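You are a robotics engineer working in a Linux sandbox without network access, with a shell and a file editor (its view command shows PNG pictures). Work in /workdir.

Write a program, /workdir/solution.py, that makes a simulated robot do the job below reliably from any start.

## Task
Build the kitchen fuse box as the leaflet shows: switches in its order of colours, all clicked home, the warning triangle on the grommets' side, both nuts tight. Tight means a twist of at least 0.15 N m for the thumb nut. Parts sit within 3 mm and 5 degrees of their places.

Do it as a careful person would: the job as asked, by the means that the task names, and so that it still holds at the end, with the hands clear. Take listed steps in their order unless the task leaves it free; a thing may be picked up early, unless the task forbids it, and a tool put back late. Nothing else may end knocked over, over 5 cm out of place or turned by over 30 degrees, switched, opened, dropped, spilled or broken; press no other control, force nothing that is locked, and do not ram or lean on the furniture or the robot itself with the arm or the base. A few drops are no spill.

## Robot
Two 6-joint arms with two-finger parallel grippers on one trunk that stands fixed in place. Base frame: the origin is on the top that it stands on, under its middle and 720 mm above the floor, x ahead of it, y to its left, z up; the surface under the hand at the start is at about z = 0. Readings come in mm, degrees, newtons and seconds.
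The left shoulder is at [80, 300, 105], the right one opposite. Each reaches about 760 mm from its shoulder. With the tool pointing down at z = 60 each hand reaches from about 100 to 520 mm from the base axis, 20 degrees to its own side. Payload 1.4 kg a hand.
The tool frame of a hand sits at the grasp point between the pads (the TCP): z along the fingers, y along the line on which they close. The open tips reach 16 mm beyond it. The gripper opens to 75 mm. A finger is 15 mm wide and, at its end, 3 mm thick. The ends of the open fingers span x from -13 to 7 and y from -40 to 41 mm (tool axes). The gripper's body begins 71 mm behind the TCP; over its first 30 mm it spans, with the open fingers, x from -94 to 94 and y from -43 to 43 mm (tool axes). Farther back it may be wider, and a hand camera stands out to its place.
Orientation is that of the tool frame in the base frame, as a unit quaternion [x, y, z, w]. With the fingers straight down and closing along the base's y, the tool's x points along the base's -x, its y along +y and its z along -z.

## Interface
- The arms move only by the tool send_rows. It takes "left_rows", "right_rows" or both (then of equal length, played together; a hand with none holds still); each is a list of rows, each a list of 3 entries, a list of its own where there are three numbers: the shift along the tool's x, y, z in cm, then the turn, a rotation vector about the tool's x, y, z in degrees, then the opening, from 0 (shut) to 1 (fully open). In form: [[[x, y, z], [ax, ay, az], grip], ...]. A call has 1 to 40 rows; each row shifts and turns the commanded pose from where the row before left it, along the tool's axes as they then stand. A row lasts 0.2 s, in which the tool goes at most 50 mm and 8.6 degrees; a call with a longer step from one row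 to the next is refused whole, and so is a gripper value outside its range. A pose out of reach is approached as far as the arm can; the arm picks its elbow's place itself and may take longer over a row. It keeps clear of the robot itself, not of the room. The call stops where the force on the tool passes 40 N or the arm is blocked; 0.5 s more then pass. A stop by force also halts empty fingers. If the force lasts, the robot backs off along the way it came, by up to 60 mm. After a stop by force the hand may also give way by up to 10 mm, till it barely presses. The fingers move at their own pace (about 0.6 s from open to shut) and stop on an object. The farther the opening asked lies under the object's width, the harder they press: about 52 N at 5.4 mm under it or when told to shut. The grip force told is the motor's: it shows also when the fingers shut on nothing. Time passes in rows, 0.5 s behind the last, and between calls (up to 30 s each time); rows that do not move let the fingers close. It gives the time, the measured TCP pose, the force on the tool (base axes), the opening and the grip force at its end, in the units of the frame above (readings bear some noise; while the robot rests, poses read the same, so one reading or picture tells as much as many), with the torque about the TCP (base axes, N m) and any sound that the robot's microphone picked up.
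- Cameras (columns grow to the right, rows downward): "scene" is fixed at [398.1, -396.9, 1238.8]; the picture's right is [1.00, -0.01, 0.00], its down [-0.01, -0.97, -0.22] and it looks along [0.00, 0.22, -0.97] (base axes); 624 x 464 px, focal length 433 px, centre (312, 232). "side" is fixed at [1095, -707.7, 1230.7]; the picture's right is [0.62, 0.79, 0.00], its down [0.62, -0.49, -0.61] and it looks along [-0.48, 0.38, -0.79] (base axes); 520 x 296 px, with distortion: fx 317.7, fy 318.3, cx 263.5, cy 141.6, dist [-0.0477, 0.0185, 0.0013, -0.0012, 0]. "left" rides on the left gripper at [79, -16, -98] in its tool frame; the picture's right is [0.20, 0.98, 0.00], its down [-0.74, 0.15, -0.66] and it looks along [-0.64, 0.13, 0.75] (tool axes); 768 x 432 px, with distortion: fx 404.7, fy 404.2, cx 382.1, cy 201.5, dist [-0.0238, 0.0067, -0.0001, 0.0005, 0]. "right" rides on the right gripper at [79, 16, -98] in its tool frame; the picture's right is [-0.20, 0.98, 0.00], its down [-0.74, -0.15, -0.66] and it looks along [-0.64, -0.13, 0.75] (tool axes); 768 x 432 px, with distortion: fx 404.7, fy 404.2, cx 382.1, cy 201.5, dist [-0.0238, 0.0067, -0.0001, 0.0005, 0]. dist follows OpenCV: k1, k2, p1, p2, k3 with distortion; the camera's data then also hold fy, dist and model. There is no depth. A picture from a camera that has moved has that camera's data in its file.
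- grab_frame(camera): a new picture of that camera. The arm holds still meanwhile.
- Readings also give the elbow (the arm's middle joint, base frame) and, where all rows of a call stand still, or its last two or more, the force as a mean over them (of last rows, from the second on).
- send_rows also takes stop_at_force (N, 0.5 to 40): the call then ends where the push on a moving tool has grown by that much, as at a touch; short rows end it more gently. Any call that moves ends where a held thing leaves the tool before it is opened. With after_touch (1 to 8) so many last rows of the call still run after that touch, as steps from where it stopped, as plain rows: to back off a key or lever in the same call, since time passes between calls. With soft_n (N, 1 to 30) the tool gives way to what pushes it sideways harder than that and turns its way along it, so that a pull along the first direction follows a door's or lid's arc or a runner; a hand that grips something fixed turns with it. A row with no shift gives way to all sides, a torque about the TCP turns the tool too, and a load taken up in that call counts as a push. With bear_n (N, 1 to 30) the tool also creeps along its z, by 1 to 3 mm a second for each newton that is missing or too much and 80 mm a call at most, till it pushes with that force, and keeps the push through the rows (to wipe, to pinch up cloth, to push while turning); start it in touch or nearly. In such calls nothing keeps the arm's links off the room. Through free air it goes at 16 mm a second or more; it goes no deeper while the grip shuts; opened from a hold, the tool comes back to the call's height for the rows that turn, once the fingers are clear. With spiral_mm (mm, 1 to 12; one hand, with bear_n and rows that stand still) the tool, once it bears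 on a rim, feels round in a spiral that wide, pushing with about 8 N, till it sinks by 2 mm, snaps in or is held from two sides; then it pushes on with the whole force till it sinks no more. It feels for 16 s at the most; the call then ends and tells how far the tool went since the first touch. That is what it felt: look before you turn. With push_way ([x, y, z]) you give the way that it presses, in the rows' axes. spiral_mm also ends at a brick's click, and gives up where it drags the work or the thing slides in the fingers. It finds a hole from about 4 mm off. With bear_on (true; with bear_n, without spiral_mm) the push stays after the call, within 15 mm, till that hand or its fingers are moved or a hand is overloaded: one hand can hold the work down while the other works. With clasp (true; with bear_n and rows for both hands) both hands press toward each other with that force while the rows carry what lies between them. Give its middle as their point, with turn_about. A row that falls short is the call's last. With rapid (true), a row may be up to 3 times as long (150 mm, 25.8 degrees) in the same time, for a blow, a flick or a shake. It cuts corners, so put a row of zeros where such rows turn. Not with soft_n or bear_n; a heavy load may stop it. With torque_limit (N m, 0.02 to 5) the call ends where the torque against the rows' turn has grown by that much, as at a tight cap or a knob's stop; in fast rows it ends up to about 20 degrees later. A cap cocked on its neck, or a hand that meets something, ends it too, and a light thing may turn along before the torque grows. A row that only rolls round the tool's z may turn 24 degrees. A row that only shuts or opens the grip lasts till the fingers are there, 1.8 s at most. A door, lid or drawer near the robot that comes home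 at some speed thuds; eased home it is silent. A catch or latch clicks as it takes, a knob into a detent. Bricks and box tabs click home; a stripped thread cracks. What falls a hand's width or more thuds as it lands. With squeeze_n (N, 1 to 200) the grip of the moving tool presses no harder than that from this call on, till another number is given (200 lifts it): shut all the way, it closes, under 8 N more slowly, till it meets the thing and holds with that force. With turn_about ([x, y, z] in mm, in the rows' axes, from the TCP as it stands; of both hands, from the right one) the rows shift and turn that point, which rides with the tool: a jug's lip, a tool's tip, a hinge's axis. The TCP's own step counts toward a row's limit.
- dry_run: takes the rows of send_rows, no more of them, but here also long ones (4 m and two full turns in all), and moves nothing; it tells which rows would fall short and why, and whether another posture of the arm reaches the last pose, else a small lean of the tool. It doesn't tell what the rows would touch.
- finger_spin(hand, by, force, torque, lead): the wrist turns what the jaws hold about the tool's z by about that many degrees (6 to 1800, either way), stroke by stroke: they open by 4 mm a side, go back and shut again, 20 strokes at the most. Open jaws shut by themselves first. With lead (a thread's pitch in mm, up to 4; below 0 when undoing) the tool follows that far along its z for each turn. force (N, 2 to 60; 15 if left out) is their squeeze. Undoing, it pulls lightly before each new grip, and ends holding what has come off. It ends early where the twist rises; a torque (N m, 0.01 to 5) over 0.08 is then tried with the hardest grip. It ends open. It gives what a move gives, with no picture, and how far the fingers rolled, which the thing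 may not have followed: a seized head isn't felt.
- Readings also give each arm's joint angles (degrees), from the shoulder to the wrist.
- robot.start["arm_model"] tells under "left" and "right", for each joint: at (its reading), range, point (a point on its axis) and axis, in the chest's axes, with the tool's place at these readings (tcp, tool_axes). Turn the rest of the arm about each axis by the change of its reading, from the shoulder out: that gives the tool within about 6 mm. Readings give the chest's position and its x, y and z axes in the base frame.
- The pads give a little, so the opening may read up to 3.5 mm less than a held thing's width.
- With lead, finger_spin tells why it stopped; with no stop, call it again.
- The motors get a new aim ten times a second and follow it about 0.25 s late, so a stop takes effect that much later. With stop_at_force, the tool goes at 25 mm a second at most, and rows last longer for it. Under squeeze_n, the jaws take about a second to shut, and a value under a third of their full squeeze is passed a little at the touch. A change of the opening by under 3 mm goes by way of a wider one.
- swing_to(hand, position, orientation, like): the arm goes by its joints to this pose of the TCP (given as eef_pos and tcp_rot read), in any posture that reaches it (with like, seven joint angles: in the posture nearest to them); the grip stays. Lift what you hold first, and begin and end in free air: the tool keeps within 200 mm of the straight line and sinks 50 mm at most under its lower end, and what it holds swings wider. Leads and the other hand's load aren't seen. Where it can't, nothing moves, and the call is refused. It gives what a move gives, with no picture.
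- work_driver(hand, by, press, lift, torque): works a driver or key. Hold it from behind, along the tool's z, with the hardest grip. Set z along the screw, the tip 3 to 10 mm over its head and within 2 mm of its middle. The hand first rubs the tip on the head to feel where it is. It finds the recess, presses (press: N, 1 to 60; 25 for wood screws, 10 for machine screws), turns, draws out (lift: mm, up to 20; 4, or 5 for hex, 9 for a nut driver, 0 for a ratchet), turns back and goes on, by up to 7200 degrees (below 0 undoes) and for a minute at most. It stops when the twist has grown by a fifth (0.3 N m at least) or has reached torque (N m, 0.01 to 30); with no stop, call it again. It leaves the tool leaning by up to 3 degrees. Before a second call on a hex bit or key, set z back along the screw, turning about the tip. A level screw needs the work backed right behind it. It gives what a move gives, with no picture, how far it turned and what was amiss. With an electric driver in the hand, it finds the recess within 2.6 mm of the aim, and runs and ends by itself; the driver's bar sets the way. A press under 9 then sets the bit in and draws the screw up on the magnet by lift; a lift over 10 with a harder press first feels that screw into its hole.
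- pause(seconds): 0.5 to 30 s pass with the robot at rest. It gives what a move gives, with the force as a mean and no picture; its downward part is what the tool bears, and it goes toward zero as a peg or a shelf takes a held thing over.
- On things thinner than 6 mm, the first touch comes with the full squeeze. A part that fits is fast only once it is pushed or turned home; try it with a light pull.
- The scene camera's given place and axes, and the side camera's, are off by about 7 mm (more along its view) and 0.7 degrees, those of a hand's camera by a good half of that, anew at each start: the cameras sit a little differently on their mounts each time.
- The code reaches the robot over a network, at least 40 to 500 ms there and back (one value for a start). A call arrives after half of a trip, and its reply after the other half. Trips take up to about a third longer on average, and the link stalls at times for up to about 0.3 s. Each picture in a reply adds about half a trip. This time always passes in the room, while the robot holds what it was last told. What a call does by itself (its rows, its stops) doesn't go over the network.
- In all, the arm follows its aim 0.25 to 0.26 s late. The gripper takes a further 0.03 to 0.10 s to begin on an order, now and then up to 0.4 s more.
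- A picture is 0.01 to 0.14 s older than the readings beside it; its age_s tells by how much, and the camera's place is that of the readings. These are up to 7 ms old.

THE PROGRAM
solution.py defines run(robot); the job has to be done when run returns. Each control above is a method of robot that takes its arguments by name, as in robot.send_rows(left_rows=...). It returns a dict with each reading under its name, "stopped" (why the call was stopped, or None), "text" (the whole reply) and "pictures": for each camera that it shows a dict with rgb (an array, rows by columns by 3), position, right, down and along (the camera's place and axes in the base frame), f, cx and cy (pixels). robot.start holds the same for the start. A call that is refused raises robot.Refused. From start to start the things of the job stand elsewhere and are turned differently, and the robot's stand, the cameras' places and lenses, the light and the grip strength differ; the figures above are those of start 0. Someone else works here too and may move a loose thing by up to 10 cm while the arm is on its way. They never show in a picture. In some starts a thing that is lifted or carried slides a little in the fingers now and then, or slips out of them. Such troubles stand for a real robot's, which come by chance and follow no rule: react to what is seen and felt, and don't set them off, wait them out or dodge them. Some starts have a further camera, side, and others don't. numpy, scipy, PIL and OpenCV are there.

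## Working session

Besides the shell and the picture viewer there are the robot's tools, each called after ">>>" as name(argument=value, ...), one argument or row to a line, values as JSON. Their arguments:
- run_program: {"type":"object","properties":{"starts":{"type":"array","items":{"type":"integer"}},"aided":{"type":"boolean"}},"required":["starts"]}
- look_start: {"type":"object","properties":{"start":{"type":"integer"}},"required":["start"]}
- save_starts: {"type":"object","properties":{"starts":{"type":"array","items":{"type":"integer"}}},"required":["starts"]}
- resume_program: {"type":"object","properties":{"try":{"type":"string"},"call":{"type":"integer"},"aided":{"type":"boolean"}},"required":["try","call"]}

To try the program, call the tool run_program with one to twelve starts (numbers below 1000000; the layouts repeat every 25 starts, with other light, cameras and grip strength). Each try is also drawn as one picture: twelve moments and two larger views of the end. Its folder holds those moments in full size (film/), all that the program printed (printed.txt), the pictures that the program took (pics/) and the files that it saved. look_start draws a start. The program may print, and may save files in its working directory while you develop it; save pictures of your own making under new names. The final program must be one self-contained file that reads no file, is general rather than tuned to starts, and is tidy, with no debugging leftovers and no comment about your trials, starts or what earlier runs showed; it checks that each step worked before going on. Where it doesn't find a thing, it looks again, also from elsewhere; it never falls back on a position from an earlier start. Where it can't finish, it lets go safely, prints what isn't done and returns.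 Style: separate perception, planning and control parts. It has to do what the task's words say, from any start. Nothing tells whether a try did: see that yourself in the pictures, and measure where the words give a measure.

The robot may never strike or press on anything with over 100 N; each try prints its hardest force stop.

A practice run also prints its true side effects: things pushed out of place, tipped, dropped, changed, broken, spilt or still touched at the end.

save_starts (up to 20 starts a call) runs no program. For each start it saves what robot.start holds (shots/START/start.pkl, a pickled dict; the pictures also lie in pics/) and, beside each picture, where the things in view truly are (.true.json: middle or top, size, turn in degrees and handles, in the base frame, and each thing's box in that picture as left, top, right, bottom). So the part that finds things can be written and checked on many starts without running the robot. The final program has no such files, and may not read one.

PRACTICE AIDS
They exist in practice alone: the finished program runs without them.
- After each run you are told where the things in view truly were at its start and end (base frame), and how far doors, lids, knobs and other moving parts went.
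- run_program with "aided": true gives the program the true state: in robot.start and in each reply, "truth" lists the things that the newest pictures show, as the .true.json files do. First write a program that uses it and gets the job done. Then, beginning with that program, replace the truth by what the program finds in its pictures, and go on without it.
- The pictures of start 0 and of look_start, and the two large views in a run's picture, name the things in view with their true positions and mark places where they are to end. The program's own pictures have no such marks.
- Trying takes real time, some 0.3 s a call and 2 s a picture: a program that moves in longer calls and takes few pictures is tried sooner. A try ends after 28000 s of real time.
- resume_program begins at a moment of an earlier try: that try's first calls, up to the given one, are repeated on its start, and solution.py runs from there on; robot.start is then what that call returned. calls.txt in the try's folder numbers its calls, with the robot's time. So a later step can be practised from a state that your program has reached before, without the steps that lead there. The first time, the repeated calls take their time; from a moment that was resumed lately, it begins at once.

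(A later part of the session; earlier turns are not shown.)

```bash
cd /workdir; cat src/60_skills.py
```

```text
# ======================================================================================================
# Control: skills of one hand
# ======================================================================================================


class Worker:
    """One arm that looks, takes, carries and fits parts."""

    PROBES = ((0, 0), (0, 0), (0.8, 0.6), (-0.8, -0.6), (0.6, -0.9), (-0.6, 0.9))
    RUNNING_SQUEEZE = 15
    RUNNING_TWIST = 0.11
    TIGHT_TWIST = 0.22

    def __init__(self, world, hand):
        self.world, self.hand, self.arm = world, hand, Arm(world.robot, hand)
        self.load, self.grasp = None, None

    # Going and looking

    def travel(self, goals):
        """Goes by a free path to the first of the postures to which there is one."""
        opening = round(self.grasp.width if self.load else self.arm.grip * FULL_OPENING)
        balls = hand_hull(opening, 6)
        if self.load:
            balls = np.vstack([balls, skin_balls(self.load.shape, self.load.local)])
        for goal in [goal for goal in goals if goal is not None][:3]:
            path = find_path(self.hand, self.world.space(self.load), balls, opening, goal)
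            if path is not None:
                self.arm.follow(path)
                return self.arm.regain_aim()
        raise Trouble('there is no free path')

    def park(self):
        goals = [PARKED + [more, 0, 0, 0, 0, 0] for more in (0, 15, -15)]
        if min(np.abs(goal - self.hand.joints).max() for goal in goals) > 5:
            self.travel(goals)

    def narrow(self):
        """Brings the empty fingers together, so that they hide less of the camera's picture."""
        if self.hand.opening > 8:
            self.arm.set_grip(5)

    def face(self, points, distance, near=None, used=()):
        """Goes to where the camera sees some points well, close to a posture and off the places used."""
        near = self.hand.joints if near is None else near
        self.travel(viewpoints(self.hand, round(self.arm.grip * FULL_OPENING), self.world.space(), self.world.things(), points, distance, near, used))

    def look(self):
        view = self.world.look(self.hand)
        self.world.refine(view, self.world.box)
        return view

    def calibrate(self):
        """Learns the joints' offsets from views of the box from three sides."""
        box, used, seen = self.world.box, [], 0
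        self.narrow()
        for _ in range(7):
            self.face(upper_points(box), 300, used=used)
            view = self.world.look(self.hand)
            used.append(view.pose[:3, 3])
            guess = find_box(view, self.world.screens(box), box.pose)
            seen += guess is not None and self.world.refine(view, box, guess).good
            if seen == 3:
                return
        raise Trouble(f'the {self.hand.side} hand does not see the box')

    def check_loose(self, part):
        """Makes sure that a loose part is about where it is thought to be, and checks on its neighbours."""
        self.world.belief.loosen(part, on_table(part.pose, 1.5, 2))
        if part not in Review(self.world, self.look()).confirmed:
            raise Trouble(f'the {part.kind.name} is not seen where it was')

    def watch(self):
        """Looks at the held part and what lies round it; tells whether the part is seen in the fingers."""
        view = self.look()
        for factor in (1, 4):
            self.world.allow_slip(self.load, factor)
            if self.world.refine(view, self.load).good:
                return True
        return False

    def inspect(self, seat):
        """Looks at a part in the box; gives the twist by which it is off its seat, or None if it is not seen there."""
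        part, used = seat.part, []
        if seat.home:
            part.local = shift(*-seat.miss(part.local)[:3]) @ part.local
        for doubt in (1.5, 3, 5):
            self.world.belief.reset(part, spreads(doubt, doubt, doubt, doubt))
            self.face(upper_points(part), 220, used=used)
            view = self.look()
            if self.world.refine(view, part).good:
                return seat.miss(part.local)
            used.append(view.pose[:3, 3])
        return None

    # Taking and leaving

    def holds(self, grasp):
        return max(grasp.width - 4.5, 1) < self.hand.opening < grasp.width + 2

    def take(self, part, grasp, failures=()):
        """Grips a loose part; it is looked at from other places than the failures'."""
        self.face(upper_points(part), 220, leaned(self.hand, part.pose @ grasp.pose @ grasp.back), failures)
        part.proven, part.first_ray = False, np.zeros(3)
        self.check_loose(part)
        spare, crowded = fingers_spare(self.world.space(part), part.pose, grasp)
        if np.isinf(crowded):
            raise Trouble(f'there is no room for the fingers at the {part.kind.name}')
        self.arm.grip = grasp.opening(spare) / FULL_OPENING
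        self.travel([leaned(self.hand, part.pose @ grasp.pose @ grasp.back, 15)])
        self.check_loose(part)
        self.arm.settle(part.pose @ grasp.pose @ grasp.back, PAD, spreads(1.3, 4, 2, 2), 3)
        self.arm.straight(part.pose @ grasp.pose, 5)
        self.arm.settle(part.pose @ grasp.pose, PAD, spreads(0.9, 1, 1.2, 1.5), 4)
        self.arm.set_grip(0)
        if not self.holds(grasp):
            self.arm.set_grip(grasp.opening(spare))
            self.arm.straight(self.hand.pose @ grasp.back, learn=False)
            self.world.belief.loosen(part, on_table(part.pose, 4, 8))
            raise Trouble(f'the fingers missed the {part.kind.name}')
        self.world.attach(part, self.hand, grasp)
        self.load, self.grasp = part, grasp

    def tool_for(self, pose):
        """The tool's pose that gives the held part a pose."""
        return pose @ inverse(self.load.local)

    def lift(self):
        """Raises the held part straight up till it is free."""
        rises = np.array([shift(z=z) for z in range(10, 71, 10)])
        room = self.world.space(self.load).clearance(rises @ self.load.pose, skin_balls(self.load.shape))
        self.arm.straight(rises[np.argmax(room > 3)] @ self.hand.pose, learn=False)

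    def let_go(self, opening, way):
        """Opens the fingers a little and draws them back to a pose."""
        self.arm.set_grip(opening)
        self.load = self.grasp = None
        self.arm.straight(way, learn=False)

    def leave(self):
        """Lets go of the held part, which rests on the table."""
        part, grasp = self.load, self.grasp
        self.world.put_down(part)
        self.let_go(grasp.opening(fingers_spare(self.world.space(part), part.pose, grasp)[0]), self.hand.pose @ grasp.back)

    def set_down(self, place):
        """Carries the held part to a place on the table and leaves it there."""
        part = self.load
        self.lift()
        self.travel([leaned(self.hand, self.tool_for(shift(z=20) @ place), 15)])
        self.watch()
        self.arm.settle(self.tool_for(LIFT @ place), part.local[:3, 3], spreads(4, 3, 1, 3), 3)
        self.arm.straight(self.tool_for(shift(z=-1) @ place), 3, False)
        self.arm.push(self.tool_for(place), 3, apply(part.local, part.shape.middle))
        self.arm.relax()
        self.leave()

    def drag(self, place):
        """Slides the held part over the table to a place and leaves it there."""
        self.arm.straight(shift(z=1) @ self.tool_for(place), 5, False)
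        self.leave()

    def recover(self):
        """Frees the hand after a trouble; gives the part, if any, that has left its fingers."""
        lost = None
        if self.arm.grip == 0:
            self.arm.set_grip(0)
            if self.load and not self.holds(self.grasp):
                lost, self.load, self.grasp = self.load, None, None
            if not self.load and self.hand.opening > 1:
                self.arm.set_grip(self.hand.opening + LOOSE)
        if not self.load and self.world.space(lost).clearance(self.hand.pose[None], hand_hull(round(self.hand.opening)))[0] < 8:
            with contextlib.suppress(Trouble):
                self.arm.straight(shift(z=20) @ self.hand.pose, learn=False)
        return lost

    # Fitting

    def height(self, seat, part):
        """How far above its seat a part is thought to be."""
        return seat.miss(inverse(self.world.box.pose) @ part.pose)[2]

    def insert(self, seat, target):
        """Carries the held part to its seat, where it is to have the target pose, and fits it."""
        def tool(offset):
            return self.tool_for(self.world.box.pose @ offset @ target)

        def check():
            if not self.watch():
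                raise Trouble(f'the {part.kind.name} is not seen in the fingers')
            if seat_room(self.world.space(part), seat, tool(np.eye(4)), self.grasp.width) < -1.5:
                raise Trouble(f'the {part.kind.name} has slid too far in the fingers')

        part = self.load
        if seat.way == 'screw':
            target = inverse(self.world.box.pose) @ self.nut_stroke(seat, inverse(part.local))[1] @ part.local
        self.lift()
        self.travel([leaned(self.hand, tool(seat.entry[0]), 15)])
        check()
        for x, y in self.PROBES:
            probe = shift(x, y)
            self.arm.straight(tool(probe @ seat.entry[-1]), 4)
            check()
            self.arm.settle(tool(probe @ seat.entry[-1]), part.local[:3, 3], spreads(0.5, 1.5, 0.7, 0.7))
            self.arm.heard = ''
            if (self.start_thread if seat.way == 'screw' else self.drive)(seat, tool(probe)):
                self.world.put_in(part)
                seat.part = part
                return self.let_go(self.grasp.opening(LOOSE + 1), shift(z=18) @ self.hand.pose)
        self.arm.straight(tool(seat.entry[0]), 4, False)
        raise Trouble(f'the {part.kind.name} does not go in')

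    def bear_down(self, seat, pose, point, height, forces):
        """Pushes ever harder toward a pose of the tool, till there is a click or the height shows that it is of no use."""
        with contextlib.suppress(Trouble):
            for force in forces:
                if 'snap' in self.arm.heard or (force > 8 and (height() > seat.catch or seat.way == 'slide' and height() < 0.8)):
                    break
                self.arm.push(shift(z=max(height(), 0) - 1) @ pose, force, point)
        self.arm.relax()
        seat.home |= 'snap' in self.arm.heard

    def drive(self, seat, tool):
        """Lowers the held part into its seat and pushes it home; tells whether it went in."""
        self.arm.straight(tool, 2.5, False)
        self.bear_down(seat, tool, self.load.local[:3, 3], lambda: self.height(seat, self.load), (4, 8, 12, 16))
        return seat.home or self.watch() and self.height(seat, self.load) < seat.catch

    def press(self, seat, attitude):
        """Presses a part that is in its seat home, with the tips of the shut fingers."""
        def tool(height):
            return shift(*apply(seat.part.pose, seat.spot) + [0, 0, height]) @ attitude @ shift(*-FINGERTIP)

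        self.arm.set_grip(0)
        self.travel([leaned(self.hand, tool(14), 15)])
        self.world.refine(self.look(), seat.part)
        self.arm.settle(tool(8), FINGERTIP, spreads(1, 2, 3, 4), 4)
        self.arm.heard = ''
        self.arm.straight(tool(0), 2.5, False)
        self.bear_down(seat, tool(-1), FINGERTIP, lambda: 1.0, (4, 8, 12, 17, 23))
        self.arm.straight(tool(20), learn=False)

    # Screwing

    def nut_stroke(self, seat, grip):
        """The tool's poses for a stroke on a nut at the height of its seat."""
        poses = stroke(self.hand, self.world.space(self.load, seat.part), self.world.box.pose @ seat.pose, grip)
        if len(poses) < 5:
            raise Trouble('there is no room to turn the nut')
        return poses

    def start_thread(self, seat, tool):
        """Sets the held nut on its stud and gives it a first turn; tells whether a light pull finds it fast."""
        nut, point = self.load, self.load.local[:3, 3]
        self.arm.straight(shift(z=5) @ tool, 2.5, False)
        self.arm.push(shift(z=self.height(seat, nut) - 1) @ tool, 3, point)
        height = self.height(seat, nut)
        if height > seat.catch:
            return False
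        poses = self.nut_stroke(seat, inverse(nut.local))
        self.arm.sweep(shift(z=height - 0.5) @ poses, 3, point, 0.5)
        before = self.hand.pose
        self.arm.push(shift(z=3) @ before, -4, point)
        fast = self.hand.pose[2, 3] - before[2, 3] < 3.5
        self.arm.push(before, 0, point)
        if not fast:
            self.turn_back(shift(z=height + 3) @ poses)
        return fast

    def turn_back(self, poses):
        """Goes to the first pose of a stroke, along it from the pose that is nearest."""
        nearest = int(np.argmin([gap(pose, self.hand.pose)[1] for pose in poses]))
        self.arm.follow(self.hand.readings_for(poses[nearest::-1]), False)
        self.arm.regain_aim()

    def tighten(self, seat, grasp):
        """Runs a nut down stroke by stroke with a light grip; once it resists, turns it slowly with the hardest grip.

        It is tight when the twist has twice in a row grown past the limit.
        """
        nut, poses, firm = seat.part, self.nut_stroke(seat, grasp.pose), 0
        self.arm.grip = NUT_OPENING / FULL_OPENING
        self.travel([leaned(self.hand, shift(z=self.height(seat, nut) + 18) @ poses[0], 15)])
        for count in range(3200 // (STROKE_STEP * len(poses)) + 8):
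            if firm or count % 3 == 0:
                self.world.belief.loosen(nut, np.r_[0.3, 0.3, 1.5, 0, 0, 0])
                if not self.world.refine(self.look(), nut).good:
                    raise Trouble('the nut is not seen on its stud')
                poses = self.nut_stroke(seat, grasp.pose)
            if firm == 3:
                seat.home = True
                return self.arm.straight(shift(z=22) @ self.hand.pose, learn=False)
            level = shift(z=max(self.height(seat, nut), 0)) @ poses
            self.arm.straight(level[0], 4, False)
            self.arm.settle(level[0], PAD, spreads(1.8, 2, 3, 6), 2)
            self.arm.set_grip(0, 200 if firm else self.RUNNING_SQUEEZE)
            if firm:
                axis = apply(self.world.box.pose, seat.pose[:3, 3])
                creep = np.array([about(axis, turn('z', -angle)) @ level[0] for angle in range(1, 4 * STROKE_STEP)])
                firm = firm + 1 if self.arm.sweep(creep, 1, PAD, self.TIGHT_TWIST) else 0
            else:
                firm = int(self.arm.sweep(level, 1, PAD, self.RUNNING_TWIST))
            self.arm.set_grip(NUT_OPENING)
            self.turn_back(shift(z=2) @ level)
        raise Trouble('the nut does not get tight')
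```

```bash
cd /workdir; cat src/70_job.py
```

```text
# ======================================================================================================
# The job
# ======================================================================================================


class Job:
    """Finds the box and the parts, then fills the seats in the leaflet's order."""

    PATIENCE = 14

    def __init__(self, robot):
        self.seats = leaflet_seats()
        self.kinds = list(dict.fromkeys(seat.kind for seat in self.seats))
        self.world = World(robot, self.kinds + [kind.holder for kind in self.kinds if kind.holder])
        self.workers = {hand: Worker(self.world, hand) for hand in self.world.hands}
        self.active = self.workers[self.world.hands[0]]
        self.overhead = [name for name in ('scene', 'side') if name in robot.start['pictures']]
        self.done, self.failed, self.failed_views, self.presses = [], [], [], 0

    def worker(self, hand):
        """The worker for a hand, with the other arm out of its way."""
        if self.active.hand is not hand:
            self.active.park()
            self.active = self.workers[hand]
        return self.active

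    def worker_near(self, point):
        """The worker whose arm stands nearer to a point, with some liking for the one at work."""
        return self.worker(min(self.workers, key=lambda hand: np.linalg.norm(hand.model.base - point) - 150 * (hand is self.active.hand)))

    # Finding things

    def overviews(self):
        """Views of the middle of the table: from the fixed cameras, then from each hand."""
        for name in self.overhead:
            yield self.world.view(name)
        for hand, y in itertools.product(self.workers, (0, 150, -150)):
            self.worker(hand).face(np.array([[330.0, y, 20]]), 400)
            yield self.world.look(hand)

    def locate_box(self):
        for view in self.overviews():
            pose = find_box(view, view.arms + self.world.fixtures)
            if pose is not None:
                self.world.box = Piece(self.world.belief, base_shape(), pose, on_table(pose, 30, 5))
                return self.world.refine(view, self.world.box)
        raise Trouble('the box is not to be seen')

    def survey(self, kinds, looks):
        """Looks over the table till all parts of the kinds are found and proven, or the looks are used up."""
        ground, near = Ground(self.world), self.world.lost_at
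        ground.take_in(self.world.view('scene'))
        for _ in range(looks):
            if not self.world.unsure(kinds):
                break
            points = ground.next_target(near)
            near = points.mean(0)
            try:
                worker = self.worker_near(near)
                worker.narrow()
                worker.face(points, 320, used=[view.pose[:3, 3] for view in ground.views])
            except Trouble:
                self.active.recover()
            view = self.active.look()
            Review(self.world, view, ground.views)
            ground.take_in(view)
        return ground

    def prepare(self):
        self.world.fences = [UNSURVEYED]
        for worker in self.workers.values():
            worker.park()
        self.locate_box()
        for hand in self.workers:
            self.worker(hand).calibrate()
        self.active.park()
        view = self.world.view('scene')
        self.world.refine(view, self.world.box)
        self.world.scenery = find_stands(view, self.world.box.pose, view.arms + self.world.things())
        self.world.fences = self.survey(self.kinds, 36).fences()

    # Bringing parts to their seats

    def transfer(self, part):
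        seat = next(seat for seat in self.seats if seat.kind is part.kind and not seat.part)
        return Transfer(self.world.hands, self.world.space(part), self.world.box.pose, seat, [move for move in self.failed if move.grasp in part.kind.grasps])

    def way_clearing(self, part):
        """A neighbour without which a part could be taken, and the move that puts that neighbour aside."""
        others = [other for other in self.world.loose() if other is not part and other.kind.grasps]
        for other in sorted(others, key=lambda other: np.linalg.norm(other.middle - part.middle))[:4]:
            transfer = self.transfer(part)
            transfer.space = self.world.space(part, other)
            move = transfer.first_move(part.pose) and self.transfer(other).aside_move(other.pose, part.middle)
            if move:
                return move, other
        raise Trouble(f'there is no way to take the {part.kind.name}')

    def next_move(self, seat):
        """The best move toward filling a seat, and the part that it is for."""
        if self.world.missing(self.kinds):
            self.survey(self.kinds, 5 if self.world.loose(seat.kind) else 20)
        parts = self.world.loose(seat.kind)
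        if not parts:
            raise Trouble(f'the {seat.kind.name} is not to be found')
        options = [option for option in ((self.transfer(part).first_move(part.pose), part) for part in parts) if option[0]]
        return min(options, key=lambda option: option[0].cost) if options else self.way_clearing(parts[0])

    def bring(self, seat):
        """Makes one move with the part in hand, or else with the part that is to be taken next."""
        worker = self.active
        if worker.load:
            move = self.transfer(worker.load).onward_move(worker.hand, worker.grasp, False)
            if move is None:
                raise Trouble(f'there is no place to set the {worker.load.kind.name} down')
        else:
            move, part = self.next_move(seat)
            worker = self.worker(move.hand)
        try:
            if not worker.load:
                worker.take(part, move.grasp, self.failed_views)
            if move.way == 'seat':
                worker.insert(seat, move.target)
            else:
                (worker.drag if move.way == 'drag' else worker.set_down)(move.target)
        except Trouble:
            self.failed.append(move)
            self.failed_views.append(worker.hand.camera.pose[:3, 3])
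            raise

    def press(self, seat):
        spot = apply(seat.part.pose, seat.spot)
        for hand in sorted(self.workers, key=lambda hand: hand is not self.active.hand):
            attitude = pressing_attitude(hand, self.world.space(), spot)
            if attitude is not None:
                self.presses += 1
                return self.worker(hand).press(seat, attitude)
        raise Trouble(f'the {seat.kind.name} cannot be pressed on')

    def secure(self, seat):
        """Checks the part in a seat and presses or turns it home, or gives it up; tells whether it sits as it should."""
        part, miss = seat.part, self.active.inspect(seat)
        if miss is None and not seat.home:
            seat.part = None
            self.world.forget(part)
            raise Trouble(f'the {seat.kind.name} is not seen in its seat')
        if seat.home:
            return True
        if np.linalg.norm(miss[:2]) > 3 or miss[2] > seat.catch + 1.5 or np.degrees(np.linalg.norm(miss[3:])) > 8 or self.presses > 2:
            seat.part, self.presses = None, 0
            self.world.take_out(part)
            raise Trouble(f'the {seat.kind.name} sits badly')
        if seat.way == 'screw':
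            hand, grasp = turning_hold(self.world.hands, self.world.space(part), seat.kind, self.world.box.pose @ seat.pose)
            self.worker(hand).tighten(seat, grasp)
        elif miss[2] > 2 or seat.way == 'click' and self.presses < 2:
            self.press(seat)
        else:
            return True
        return False

    def recover(self, seat):
        """Frees the hand; a part that it has lost is looked for in its seat if it was close to that, or else on the table."""
        lost = self.active.recover()
        if lost and lost.kind is seat.kind and np.linalg.norm(seat.miss(inverse(self.world.box.pose) @ lost.pose)[:3]) < 15:
            self.world.put_in(lost)
            seat.part = lost
        elif lost:
            self.world.forget(lost)

    def fill(self, seat):
        self.failed, self.failed_views, self.presses = [], [], 0
        for _ in range(self.PATIENCE):
            try:
                if not seat.part:
                    self.bring(seat)
                elif self.secure(seat):
                    return self.done.append(seat)
            except Trouble as trouble:
                print(f'Trying again, as {trouble}.')
                self.recover(seat)
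        raise Trouble(f'the {seat.kind.name} could not be fitted')

    def finish(self):
        """Sets down what is still held, takes the hands clear and tells what is not done."""
        for _ in range(3):
            try:
                if self.active.load:
                    self.bring(None)
                self.active.park()
                break
            except Trouble:
                self.active.recover()
        undone = [seat.kind.name for seat in self.seats if seat not in self.done]
        print('Not done: ' + ', '.join(undone) + '.' if undone else 'The fuse box is built.')


def run(robot):
    job = Job(robot)
    try:
        job.prepare()
        for seat in job.seats:
            job.fill(seat)
    except Trouble as trouble:
        print(f'Stopped, as {trouble}.')
    job.finish()
```

```bash
cd /workdir; cat src/20_models.py src/25_kit.py
```

```text
# ======================================================================================================
# Models of the parts and of the hand
#
# A part's origin is the middle of its underside. In the box's frame x runs along the rail, from the
# main switch to the last breaker, and y points from the grommets to the bars.
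# ======================================================================================================

WOOD = (190, 155, 120)
PALE_WOOD = (228, 192, 142)
DARK_WOOD = (135, 108, 84)
BROWN = (95, 70, 38)
SHADOW = (38, 27, 18)
WHITE = (250, 240, 236)
GREY = (190, 186, 191)
STEEL = (105, 102, 104)
SLATE = (88, 86, 94)
BLACK = (48, 46, 47)
PITCH_BLACK = (12, 11, 11)
GLASS = (143, 127, 110)
NICKEL = (170, 160, 150)
BRASS = (152, 113, 54)
COPPER = (135, 66, 33)
TEAL = (55, 155, 162)
RED = (215, 48, 42)
ORANGE = (262, 132, 50)
YELLOW = (262, 200, 55)
GREEN = (85, 165, 88)
DEEP_GREEN = (52, 120, 54)
BLUE = (60, 103, 205)
DEEP_BLUE = (34, 72, 165)
PURPLE = (126, 73, 180)
PALETTE = (WOOD, BRASS, COPPER, WHITE, GREY, SLATE, BLACK, TEAL, RED, ORANGE, YELLOW, GREEN, DEEP_GREEN, BLUE, DEEP_BLUE, PURPLE)

FLOOR = 15.0
RAIL = 18.6
WALL_TOP = 36.0
POCKETS = ((-25.0, 64.0), (55.0, 64.0))
NOTCHES = ((-55.0, -83.5), (0.0, -83.5))
STUDS = ((-85.0, 64.0), (85.0, -64.0))
STUD_TOP = 99.0
SHOULDER = 48.0
NOSE_TOP = 72.5
SOCKET_Y = -35.1
COVER_TOP = 51.0
COLLAR_TOP = 67.5
NUT_HEIGHT = 18.0


def decal(xs, ys, height, colour):
    return block(xs, ys, (height, height + 0.1), colour)


def base_shape():
    span = (FLOOR, WALL_TOP)
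    solids = [block(both(113), both(94.5), (0, 12), DARK_WOOD), block(both(105), both(85), (12, FLOOR), GREY),
              block(both(105), (82, 85), span, GREY), block(both(90.5), both(11.8), (FLOOR, FLOOR + 1), STEEL)]
    cuts = [-105] + [x + side for x, _ in NOTCHES for side in both(12.6)] + [105]
    solids += [block(cuts[i:i + 2], (-85, -82), span, GREY) for i in (0, 2, 4)]
    for side in (-1, 1):
        stop = [(side * x, z) for x, z in ((90.5, FLOOR), (98.3, FLOOR), (98.3, 45), (92.2, 45), (90.5, 40))]
        solids += [block((side * 102, side * 105), both(85), span, GREY), prism('y', stop, *both(21), BLACK),
                   block(both(90.5), (side * 11.8, side * 18), (FLOOR, 22.2), STEEL)]
    for centre in STUDS:
        solids += [cylinder(centre, 6.1, (FLOOR, 85), GREY), cylinder(centre, 2.6, (85, STUD_TOP), BRASS, sides=8)]
    for (x, y), colour in zip(POCKETS, (DEEP_BLUE, DEEP_GREEN)):
        solids.append(decal((x - 30.7, x + 30.7), (y - 7.8, y + 7.8), FLOOR, colour))
        for side in (-1, 1):
            solids += [block((x - 32.7, x + 32.7), (y + side * 7.8, y + side * 9.8), (FLOOR, 21), GREY),
                       block((x + side * 30.7, x + side * 32.7), (y - 7.8, y + 7.8), (FLOOR, 21), GREY)]
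    return Shape(solids, 4)


def module_body(poles):
    xs = both(9 * poles - 0.3)
    solids = [block(xs, both(41), (6, SHOULDER), WHITE), block(xs, (-41, -18), (0, 6), WHITE), block(xs, (18, 41), (0, 6), WHITE)]
    for x in 18 * (np.arange(poles) - (poles - 1) / 2):
        solids += [cylinder((x, y), 3.6, (SHOULDER, SHOULDER + 0.1), SLATE, sides=8) for y in (-27.6, 32.1)]
        solids.append(decal((x - 4.5, x + 4.5), (SOCKET_Y - 2.6, SOCKET_Y + 2.6), SHOULDER, STEEL))
    return solids


def switch_shape(colour, poles=1):
    half = 9 * poles - 0.3
    return Shape(module_body(poles) + [
        block(both(half), both(22.5), (SHOULDER, NOSE_TOP), WHITE),
        decal(both(half - 0.5), (15.5, 21.4), NOSE_TOP, colour),
        decal(both(half - 1.8), (-18.7, -1), NOSE_TOP, BLACK),
        block(both(half - 1.8), (-17, -8.5), (NOSE_TOP, 79.5), colour)])


def surge_base_shape():
    solids = module_body(1)
    for side in (-1, 1):
        clip = [(side * y, z) for y, z in ((19.5, SHOULDER), (22.7, SHOULDER), (22.7, 57), (21, 57), (19.5, 53.5))]
        solids += [prism('x', clip, *both(8.7), WHITE), decal(both(3), (side * 9, side * 11), SHOULDER, COPPER)]
    return Shape(solids)


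def cartridge_shape():
    return Shape([block(both(8.5), both(19), (0, 24), TEAL), decal(both(4.1), both(5.1), 24, WHITE)], 2)


def bar_shape(colour):
    screws = [cylinder((9 * (i - 2.5), 0), 2.8, (22.2, 22.3), NICKEL, sides=8) for i in range(6)]
    return Shape([block(both(30), both(7), (0, 16), colour), block(both(27), both(3.9), (16, 22.2), BRASS)] + screws, 2)


def grommet_shape():
    cheeks = [block(both(15.9), (side * 2.05, side * 6.45), (0, 20.3), BLACK) for side in (-1, 1)]
    return Shape(cheeks + [block(both(11.8), both(2.05), (0, 20.3), BLACK)], 2)


def comb_shape():
    tooth = np.array([(-3, 8.8), (3, 8.8), (3, 1.8), (1.1, 0), (-1.1, 0), (-3, 1.8)])
    teeth = [prism('y', tooth + (18 * (i - 2.5), 0), *both(0.7), COPPER) for i in range(6)]
    return Shape([block(both(52.7), both(4.6), (8.8, 13.5), SLATE), block(both(9.8), both(4.8), (13.5, 25.6), SLATE)] + teeth, 2)


def cover_shape():
    top, inner = (COVER_TOP - 2, COVER_TOP), (90.2, 23.8)
    solids = [prism('z', [(-58, -78), (-25.5, -78), (-41.8, -49)], COVER_TOP, COVER_TOP + 0.1, YELLOW)]
    solids += [cylinder(centre, 4, (COVER_TOP, COVER_TOP + 0.1), STEEL) for centre in STUDS]
    for side in (-1, 1):
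        solids += [block(both(104.8), (side * inner[1], side * 85), top, WHITE),
                   block((side * inner[0], side * 104.8), both(inner[1]), top, WHITE),
                   block(both(104.8), (side * 82.5, side * 85), (0, top[0]), WHITE),
                   block((side * 102.3, side * 104.8), both(85), (0, top[0]), WHITE),
                   block(both(93.6), (side * inner[1], side * 27.2), (COVER_TOP, COLLAR_TOP), WHITE),
                   block((side * inner[0], side * 93.6), both(inner[1]), (COVER_TOP, COLLAR_TOP), WHITE)]
    return Shape(solids, 4)


def nut_shape():
    return Shape([cylinder((0, 0), 12, (6.8, NUT_HEIGHT), BLACK, sides=20), cylinder((0, 0), 8, (0, 6.8), BLACK),
                  cylinder((0, 0), 3.1, (NUT_HEIGHT, NUT_HEIGHT + 0.1), PITCH_BLACK)], 2)


def window_shape():
    return Shape([block(both(94.6), both(27.1), (4.5, 6.7), GLASS), block(both(19.2), both(5.1), (6.7, 17.5), GREY)])


def holder_shape(floor=0):
    solids = [decal(both(53.5), both(2), floor + 11.9, SHADOW)]
    for side in (-1, 1):
        for xs, ys in ((both(59.5), (side * 2, side * 14)), ((side * 53.5, side * 59.5), both(2))):
            solids += [block(xs, ys, (floor, floor + 11.9), BROWN), decal(xs, ys, floor + 11.9, PALE_WOOD)]
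    return Shape(solids)


def stand_shape(slope=33.5, width=420, length=324):
    """A leaflet on its sloping stand; the origin is the middle of its lower edge and it rises along y."""
    depth, height = length * np.cos(np.radians(slope)), length * np.sin(np.radians(slope))
    return Shape([prism('x', [(0, 0), (depth, height - 4), (depth - 2, height), (-2, 4)], *both(width / 2), WHITE),
                  prism('x', [(6, 0), (depth, 0), (depth, height - 8)], *both(width / 2 - 12), WHITE, sharp=False)], 8)


def along(start, end):
    """A pose at one point whose z points to another."""
    way = unit(end - start)
    across = unit(np.cross(way, [0.3, 0.9, 0.1]))
    return frame([across, np.cross(way, across), way], start)


def rod(start, end, radius):
    """A round bar between two points, as a thing."""
    return Thing(Shape([cylinder((0, 0), radius, (0, np.linalg.norm(end - start)), SLATE, sides=8)]), along(start, end))


# A finger's sections in the tool's frame: z, its back and front edge's x, and its inner and outer face's distance from the pad.
FINGER = np.array([(-66.9, -81.2, 6.3, 3, 26), (-48.7, -62.6, 6.4, 3.1, 22.7), (-7.6, -24.8, 6.6, 0.3, 5.7),
                   (4.8, -13.9, 6.6, -0.2, 4.2), (14.8, -4.5, 6.7, -0.2, 2.1)])
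TIP = 15.7
PAD = np.array([0.0, 0.0, 11.5])
FINGERTIP = np.array([1.0, 0.0, TIP])
FULL_OPENING = 75.3


@functools.lru_cache(maxsize=200)
def hand_shape(opening):
    """Fingers and gripper body in the tool's frame, the pads this far apart."""
    solids = [block((-94, 9), both(max(opening / 2 + 36, 48)), (-100, -64), BLACK, sharp=False)]
    for side in (-1, 1):
        rings = [[(x, side * (opening / 2 + y), z) for x, y in rectangle((back, front), (inner, outer))]
                 for z, back, front, inner, outer in FINGER]
        solids += [Solid(b, a, BLACK, sharp=b[0][2] > -40) for a, b in zip(rings, rings[1:])]
    return Shape(solids)


@functools.lru_cache(maxsize=200)
def hand_hull(opening, pitch=3.0):
    """Balls (x, y, z, radius) that cover the hand and its camera, with more room to spare away from the tips."""
    balls = [(88, y, -108, 27) for y in both(17)] + [(45, 0, -120, 25), (-44, 0, -125, 42), (-44, 0, -195, 65)]
    balls += [(x, y, -80, 19) for x in np.linspace(-80, -4, 5) for y in np.linspace(-34, 34, 4)]
    z = TIP
    while z > FINGER[0, 0] - 5:
        back, front, inner, outer = (np.interp(z, FINGER[:, 0], column) for column in FINGER.T[1:])
        step = pitch + (16 - z) / 10
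        spare = np.clip((4 - z) * 0.07, 0, 4)
        balls += [(x, side * (opening / 2 + y), z, spare) for side in (-1, 1) for y in (max(inner, spare), outer)
                  for x in np.linspace(back, front, int((front - back) / step) + 2)]
        z -= step
    return np.array(balls)


# ======================================================================================================
# The kit: kinds of parts, how they can be held, and their seats in the leaflet's order
# ======================================================================================================

PITCHES = (0, 11, -11, 22, -22, 33, -33, 45, -45, 55, -55, 66, -66, 78, -78, 90, -90,
           102, -102, 114, -114, 125, -125, 135, -135, 147, -147, 158, -158, 169, -169, 180)


class Grasp:
    """A pose of the tool in a part's frame, with the part's width there and a cost: the lower, the surer.

    A weak grasp lies too far from the part's middle to lift it, but will do to drag it.
    """

    def __init__(self, pose, width, cost=0.0, weak=False):
        self.pose, self.width, self.cost, self.weak = pose, width, cost, weak
        self.back = shift(z=-20)

    @property
    def slant(self):
        """Degrees between the fingers and the part's own way down."""
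        return float(np.degrees(np.arccos(np.clip(-self.pose[2, 2], -1, 1))))

    def opening(self, spare):
        return min(self.width + spare, FULL_OPENING)


def pinches(axis, width, spots, cost=0.0, pitches=PITCHES, weak=False):
    """Grasps that close along an axis with the pads on the spots, from both sides and pitched about that axis."""
    facing = {'x': turn('z', 90), 'y': np.eye(4), 'z': turn('x', 90)}[axis]
    return [Grasp(shift(*spot) @ facing @ turn('z', yaw) @ turn('y', -pitch) @ DOWN @ shift(*-PAD), width, cost, weak)
            for spot in spots for yaw in (0, 180) for pitch in pitches]


class Kind:
    """A kind of part. It may lie on the table turned by any of the tumbles, and looks the same turned by the twins.

    The key is the colour by which it is spotted, and the par is a score that its fits seldom fall under.
    A kind with a holder stands upright only in that.
    """

    def __init__(self, name, shape, key, par, grasps, tumbles=(), twins=(0,), count=1, holder=None):
        self.name, self.shape, self.key, self.par, self.count, self.holder = name, shape, key, par, count, holder
        self.twins = [turn('z', angle) for angle in twins]
        self.rests = [shift(z=3 if holder else 0) @ self._resting(np.eye(4))] + [self._resting(turn(*tumble)) for tumble in tumbles]
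        self.guises = [Shape(shape.solids + holder_shape(-3).solids) if holder else shape] + [shape] * len(tumbles)
        self.steady = self.rests[1:] if holder else self.rests
        self.lies = [rest @ twin for rest in self.rests for twin in self.twins[:2]]
        self._grasps = grasps
        keyed = np.vstack([solid.corners for solid in shape.solids if (solid.colour == key).all()])
        self.key_point, self.key_area = (keyed.min(0) + keyed.max(0)) / 2, np.sort(np.ptp(keyed, axis=0))[1:].prod()
        self.family = 'dark' if max(key) < 100 else 'pale' if min(key) > 170 else 'bright'

    def laid(self, pose):
        """The pose at rest on the table that is nearest to a pose."""
        rest = max(self.lies, key=lambda rest: rest[2, :3] @ pose[2, :3])
        return planar(*apply(pose, self.shape.middle)[:2], yaw_of(pose @ inverse(rest))) @ rest

    def _resting(self, rotation):
        middle, corners = apply(rotation, self.shape.middle), apply(rotation, self.shape.corners)
        return shift(-middle[0], -middle[1], -corners[:, 2].min()) @ rotation

    def _room(self, pose, opening):
        hull = hand_hull(opening)
        return (self.shape.distance(apply(pose, hull[:, :3])) - hull[:, 3]).min()

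    def grasps(self):
        """The grasps, raised a little where they graze the part or the table, that leave enough of both pads on the part."""
        pad = np.array([(x, 0, z) for z in np.arange(15, -6, -1) for x in np.arange(6, np.interp(z, *FINGER.T[:2]), -1)])
        kept = []
        for grasp in self._grasps:
            downward = [rest for rest in self.lies if (rest @ grasp.pose)[2, 2] < -0.38]
            if not downward:
                continue
            pose, hull = grasp.pose, hand_hull(grasp.opening(5))
            for rest in downward:
                height = (apply(rest @ pose, hull[:, :3])[:, 2] - hull[:, 3]).min()
                if -3.5 < height < 1.5:
                    pose = shift(*rest[2, :3] * (1.5 - height)) @ pose
            raised = (shift(z=rise) @ pose for rise in np.arange(0, 5, 0.7))
            pose = next((higher for higher in raised if self._room(higher, grasp.opening(5)) > 1.4), None)
            if pose is None:
                continue
            area = min((self.shape.distance(apply(pose, pad + [0, y, 0])) < 0).sum() for y in both(grasp.width / 2 - 1))
            if area > (3 if grasp.cost > 1 else 25):
                kept.append(Grasp(pose, grasp.width, grasp.cost + 60 / max(area, 25), grasp.weak))
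                kept[-1].back = next(shift(z=-z) for z in range(20, 120, 6) if self._room(pose @ shift(z=-z), grasp.width / 2) > 7 or z > 110)
        return kept


class Seat:
    """Where a part of a kind belongs in the box, and the offsets from there by which it comes in, farthest first.

    The part goes home in one of three ways: 'click', 'slide' or 'screw'. The spot is where it may be pressed on.
    A part that stops higher above its seat than the catch has missed its way.
    """

    def __init__(self, kind, pose, entry, way, spot, catch=3.2):
        self.kind, self.pose, self.way, self.spot, self.catch = kind, pose, way, np.array(spot, float), catch
        self.entry = [shift(*offset) for offset in entry]
        self.part, self.home = None, False

    def miss(self, pose):
        """The twist, in the box's axes, by which a part at a pose in the box is off this seat."""
        twists = [to_twist(shift(*-self.pose[:3, 3]) @ pose @ inverse(twin)) for twin in self.kind.twins]
        return min(twists, key=lambda twist: np.linalg.norm(twist[3:])) * [1, 1, 1, 1, 1, self.way != 'screw']


def module_grasps(poles, top):
    sideways = pinches('x', 18 * poles - 0.6, [(0, 10, 62), (0, 0, 40)] if top > 60 else [(0, 0, 38)], 0.5, PITCHES[:13])
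    return sideways + pinches('z', SHOULDER, [(0, y, SHOULDER / 2) for y in both(34)], 0.8)


def switch_kind(name, colour, poles):
    nose = pinches('y', 45, [(x, 0, z) for x in (0, -2.5, 2.5) for z in (68, 63)], 0, PITCHES[:21])
    return Kind(name, switch_shape(colour, poles), colour, 1.35, nose + module_grasps(poles, NOSE_TOP), [('y', 90), ('y', -90)])


def surge_base_kind():
    clips = pinches('y', 45.4, [(x, 0, 54) for x in (0, -2.5, 2.5)], 0, PITCHES[:21])
    return Kind('surge protector base', surge_base_shape(), WHITE, 1.45, clips + module_grasps(1, 57), [('y', 90), ('y', -90)])


def bar_kind(name, colour):
    grasps = pinches('y', 14, [(0, 0, 12)]) + pinches('y', 14, [(x, 0, 12) for x in both(20)], 0.7, PITCHES[:9])
    grasps += pinches('x', 60, [(0, 0, 10)], 0.5) + pinches('z', 22.2, [(0, 0, 11.1)], 0.8)
    return Kind(name, bar_shape(colour), colour, 1.15, grasps, [('x', 90), ('x', 180)], (0, 180))


def grommet_kind():
    grasps = pinches('y', 12.9, [(0, 0, 13)]) + pinches('x', 31.8, [(0, 0, 13)], 0.5) + pinches('z', 20.3, [(0, 0, 10.15)], 0.8)
    return Kind('cable grommet', grommet_shape(), BLACK, 1.35, grasps, [('x', 90), ('y', 90)], (0, 180), 2)


def comb_kind():
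    grasps = pinches('x', 19.6, [(0, 0, 20.5), (0, 0, 22.5)], 0, PITCHES[:23] + (51, -51, 58, -58))
    grasps += pinches('y', 9.6, [(0, 0, 20.5)], 0, PITCHES[:9]) + pinches('z', 13.5, [(x, 0, 6.75) for x in (-45, -27, 27, 45)], 1.5)
    holder = Kind('comb holder', holder_shape(), SHADOW, 1.35, [], [], (0, 180))
    return Kind('busbar comb', comb_shape(), SLATE, 1.22, grasps, [('x', 90)], (0, 180), holder=holder)


def cartridge_kind():
    grasps = pinches('y', 38, [(x, 0, z) for x in (0, -2, 2) for z in (21, 19)], 0, PITCHES[:7])
    grasps += pinches('y', 38, [(0, 0, 15)]) + pinches('x', 17, [(0, 0, 15)], 0.5) + pinches('z', 24, [(0, 0, 12)], 0.8)
    return Kind('surge cartridge', cartridge_shape(), TEAL, 1.4, grasps, [('y', 90), ('x', 90), ('x', 180)], (0, 180))


def cover_kind():
    grasps = [grasp for x in (0, -25, 25, -50, 50) for grasp in pinches('y', 54.4, [(x, 0, 60)], (x / 30) ** 2, PITCHES[:11])]
    grasps += pinches('x', 3.4, [(x, 0, 60) for x in both(91.9)], 0, PITCHES[:11], True)
    grasps += pinches('y', 54.4, [(x, 0, 60) for x in both(84)], 0, PITCHES[:11], True)
    return Kind('fuse box cover', cover_shape(), YELLOW, 1.35, grasps)


def nut_kind():
    grasps = [Grasp(turn('z', angle) @ grasp.pose, grasp.width)
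              for angle in range(0, 180, 20) for grasp in pinches('y', 24, [(0, 0, 11)], 0, PITCHES[:11])]
    return Kind('thumb nut', nut_shape(), BLACK, 1.35, grasps, [], range(0, 360, 20), 2)


def window_kind():
    grasps = pinches('y', 10.2, [(0, 0, 13)], 0, PITCHES[:11]) + pinches('x', 38.4, [(0, 0, 13)], 0.5, PITCHES[:11])
    grasps += pinches('y', 54.2, [(x, 0, 6) for x in both(70)], 0, PITCHES[:11], True)
    return Kind('clear window', window_shape(), GREY, 1.6, grasps, [], (0, 180))


def leaflet_seats():
    """The seats of all parts, in the order of the leaflet's steps."""
    bars = bar_kind('blue neutral bar', DEEP_BLUE), bar_kind('green earth bar', DEEP_GREEN)
    seats = [Seat(kind, shift(*pocket, FLOOR + 1), [(0, 0, 22), (0, 0, 10)], 'click', (0, 0, 22.2)) for kind, pocket in zip(bars, POCKETS)]
    grommet, nut = grommet_kind(), nut_kind()
    seats += [Seat(grommet, shift(*notch, FLOOR + 1), [(0, 0, 34), (0, 0, 25)], 'slide', (0, 0, 20.3)) for notch in NOTCHES]
    row = [switch_kind('red main switch', RED, 2), surge_base_kind(), switch_kind('black leakage switch', BLACK, 2)]
    row += [switch_kind(name + ' breaker', colour, 1) for name, colour in
            (('purple', PURPLE), ('blue', BLUE), ('yellow', YELLOW), ('orange', ORANGE), ('green', GREEN))]
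    for kind, x in zip(row, (-72, -45, -18, 9, 27, 45, 63, 81)):
        entry = [(10, 0, 39), (0, 0, 32)] if x > 70 else [(10, 0, 31 if x > 60 else 21), (0, 0, 9)]
        seats.append(Seat(kind, shift(x, 0, RAIL), entry, 'click', (0, 0, SHOULDER) if kind is row[1] else (0, 10, NOSE_TOP)))
    seats.append(Seat(comb_kind(), shift(36, SOCKET_Y, RAIL + SHOULDER - 8.8), [(0, -6, 24), (0, 0, 13)], 'slide', (0, 0, 25.6)))
    seats.append(Seat(cartridge_kind(), shift(-45, 0, RAIL + SHOULDER), [(0, 0, 38), (0, 0, 28)], 'click', (0, 0, 24), 7.5))
    seats.append(Seat(cover_kind(), shift(z=WALL_TOP), [(0, 0, 72), (0, 0, 22)], 'slide', (0, -42, COVER_TOP)))
    seats += [Seat(nut, shift(*stud, WALL_TOP + COVER_TOP), [(0, 0, 22), (0, 0, 16)], 'screw', (0, 0, NUT_HEIGHT), 9) for stud in STUDS]
    seats.append(Seat(window_kind(), shift(z=WALL_TOP + COLLAR_TOP - 4.5), [(0, 0, 18), (0, 0, 9)], 'click', (0, 0, 17.5)))
    return seats
```

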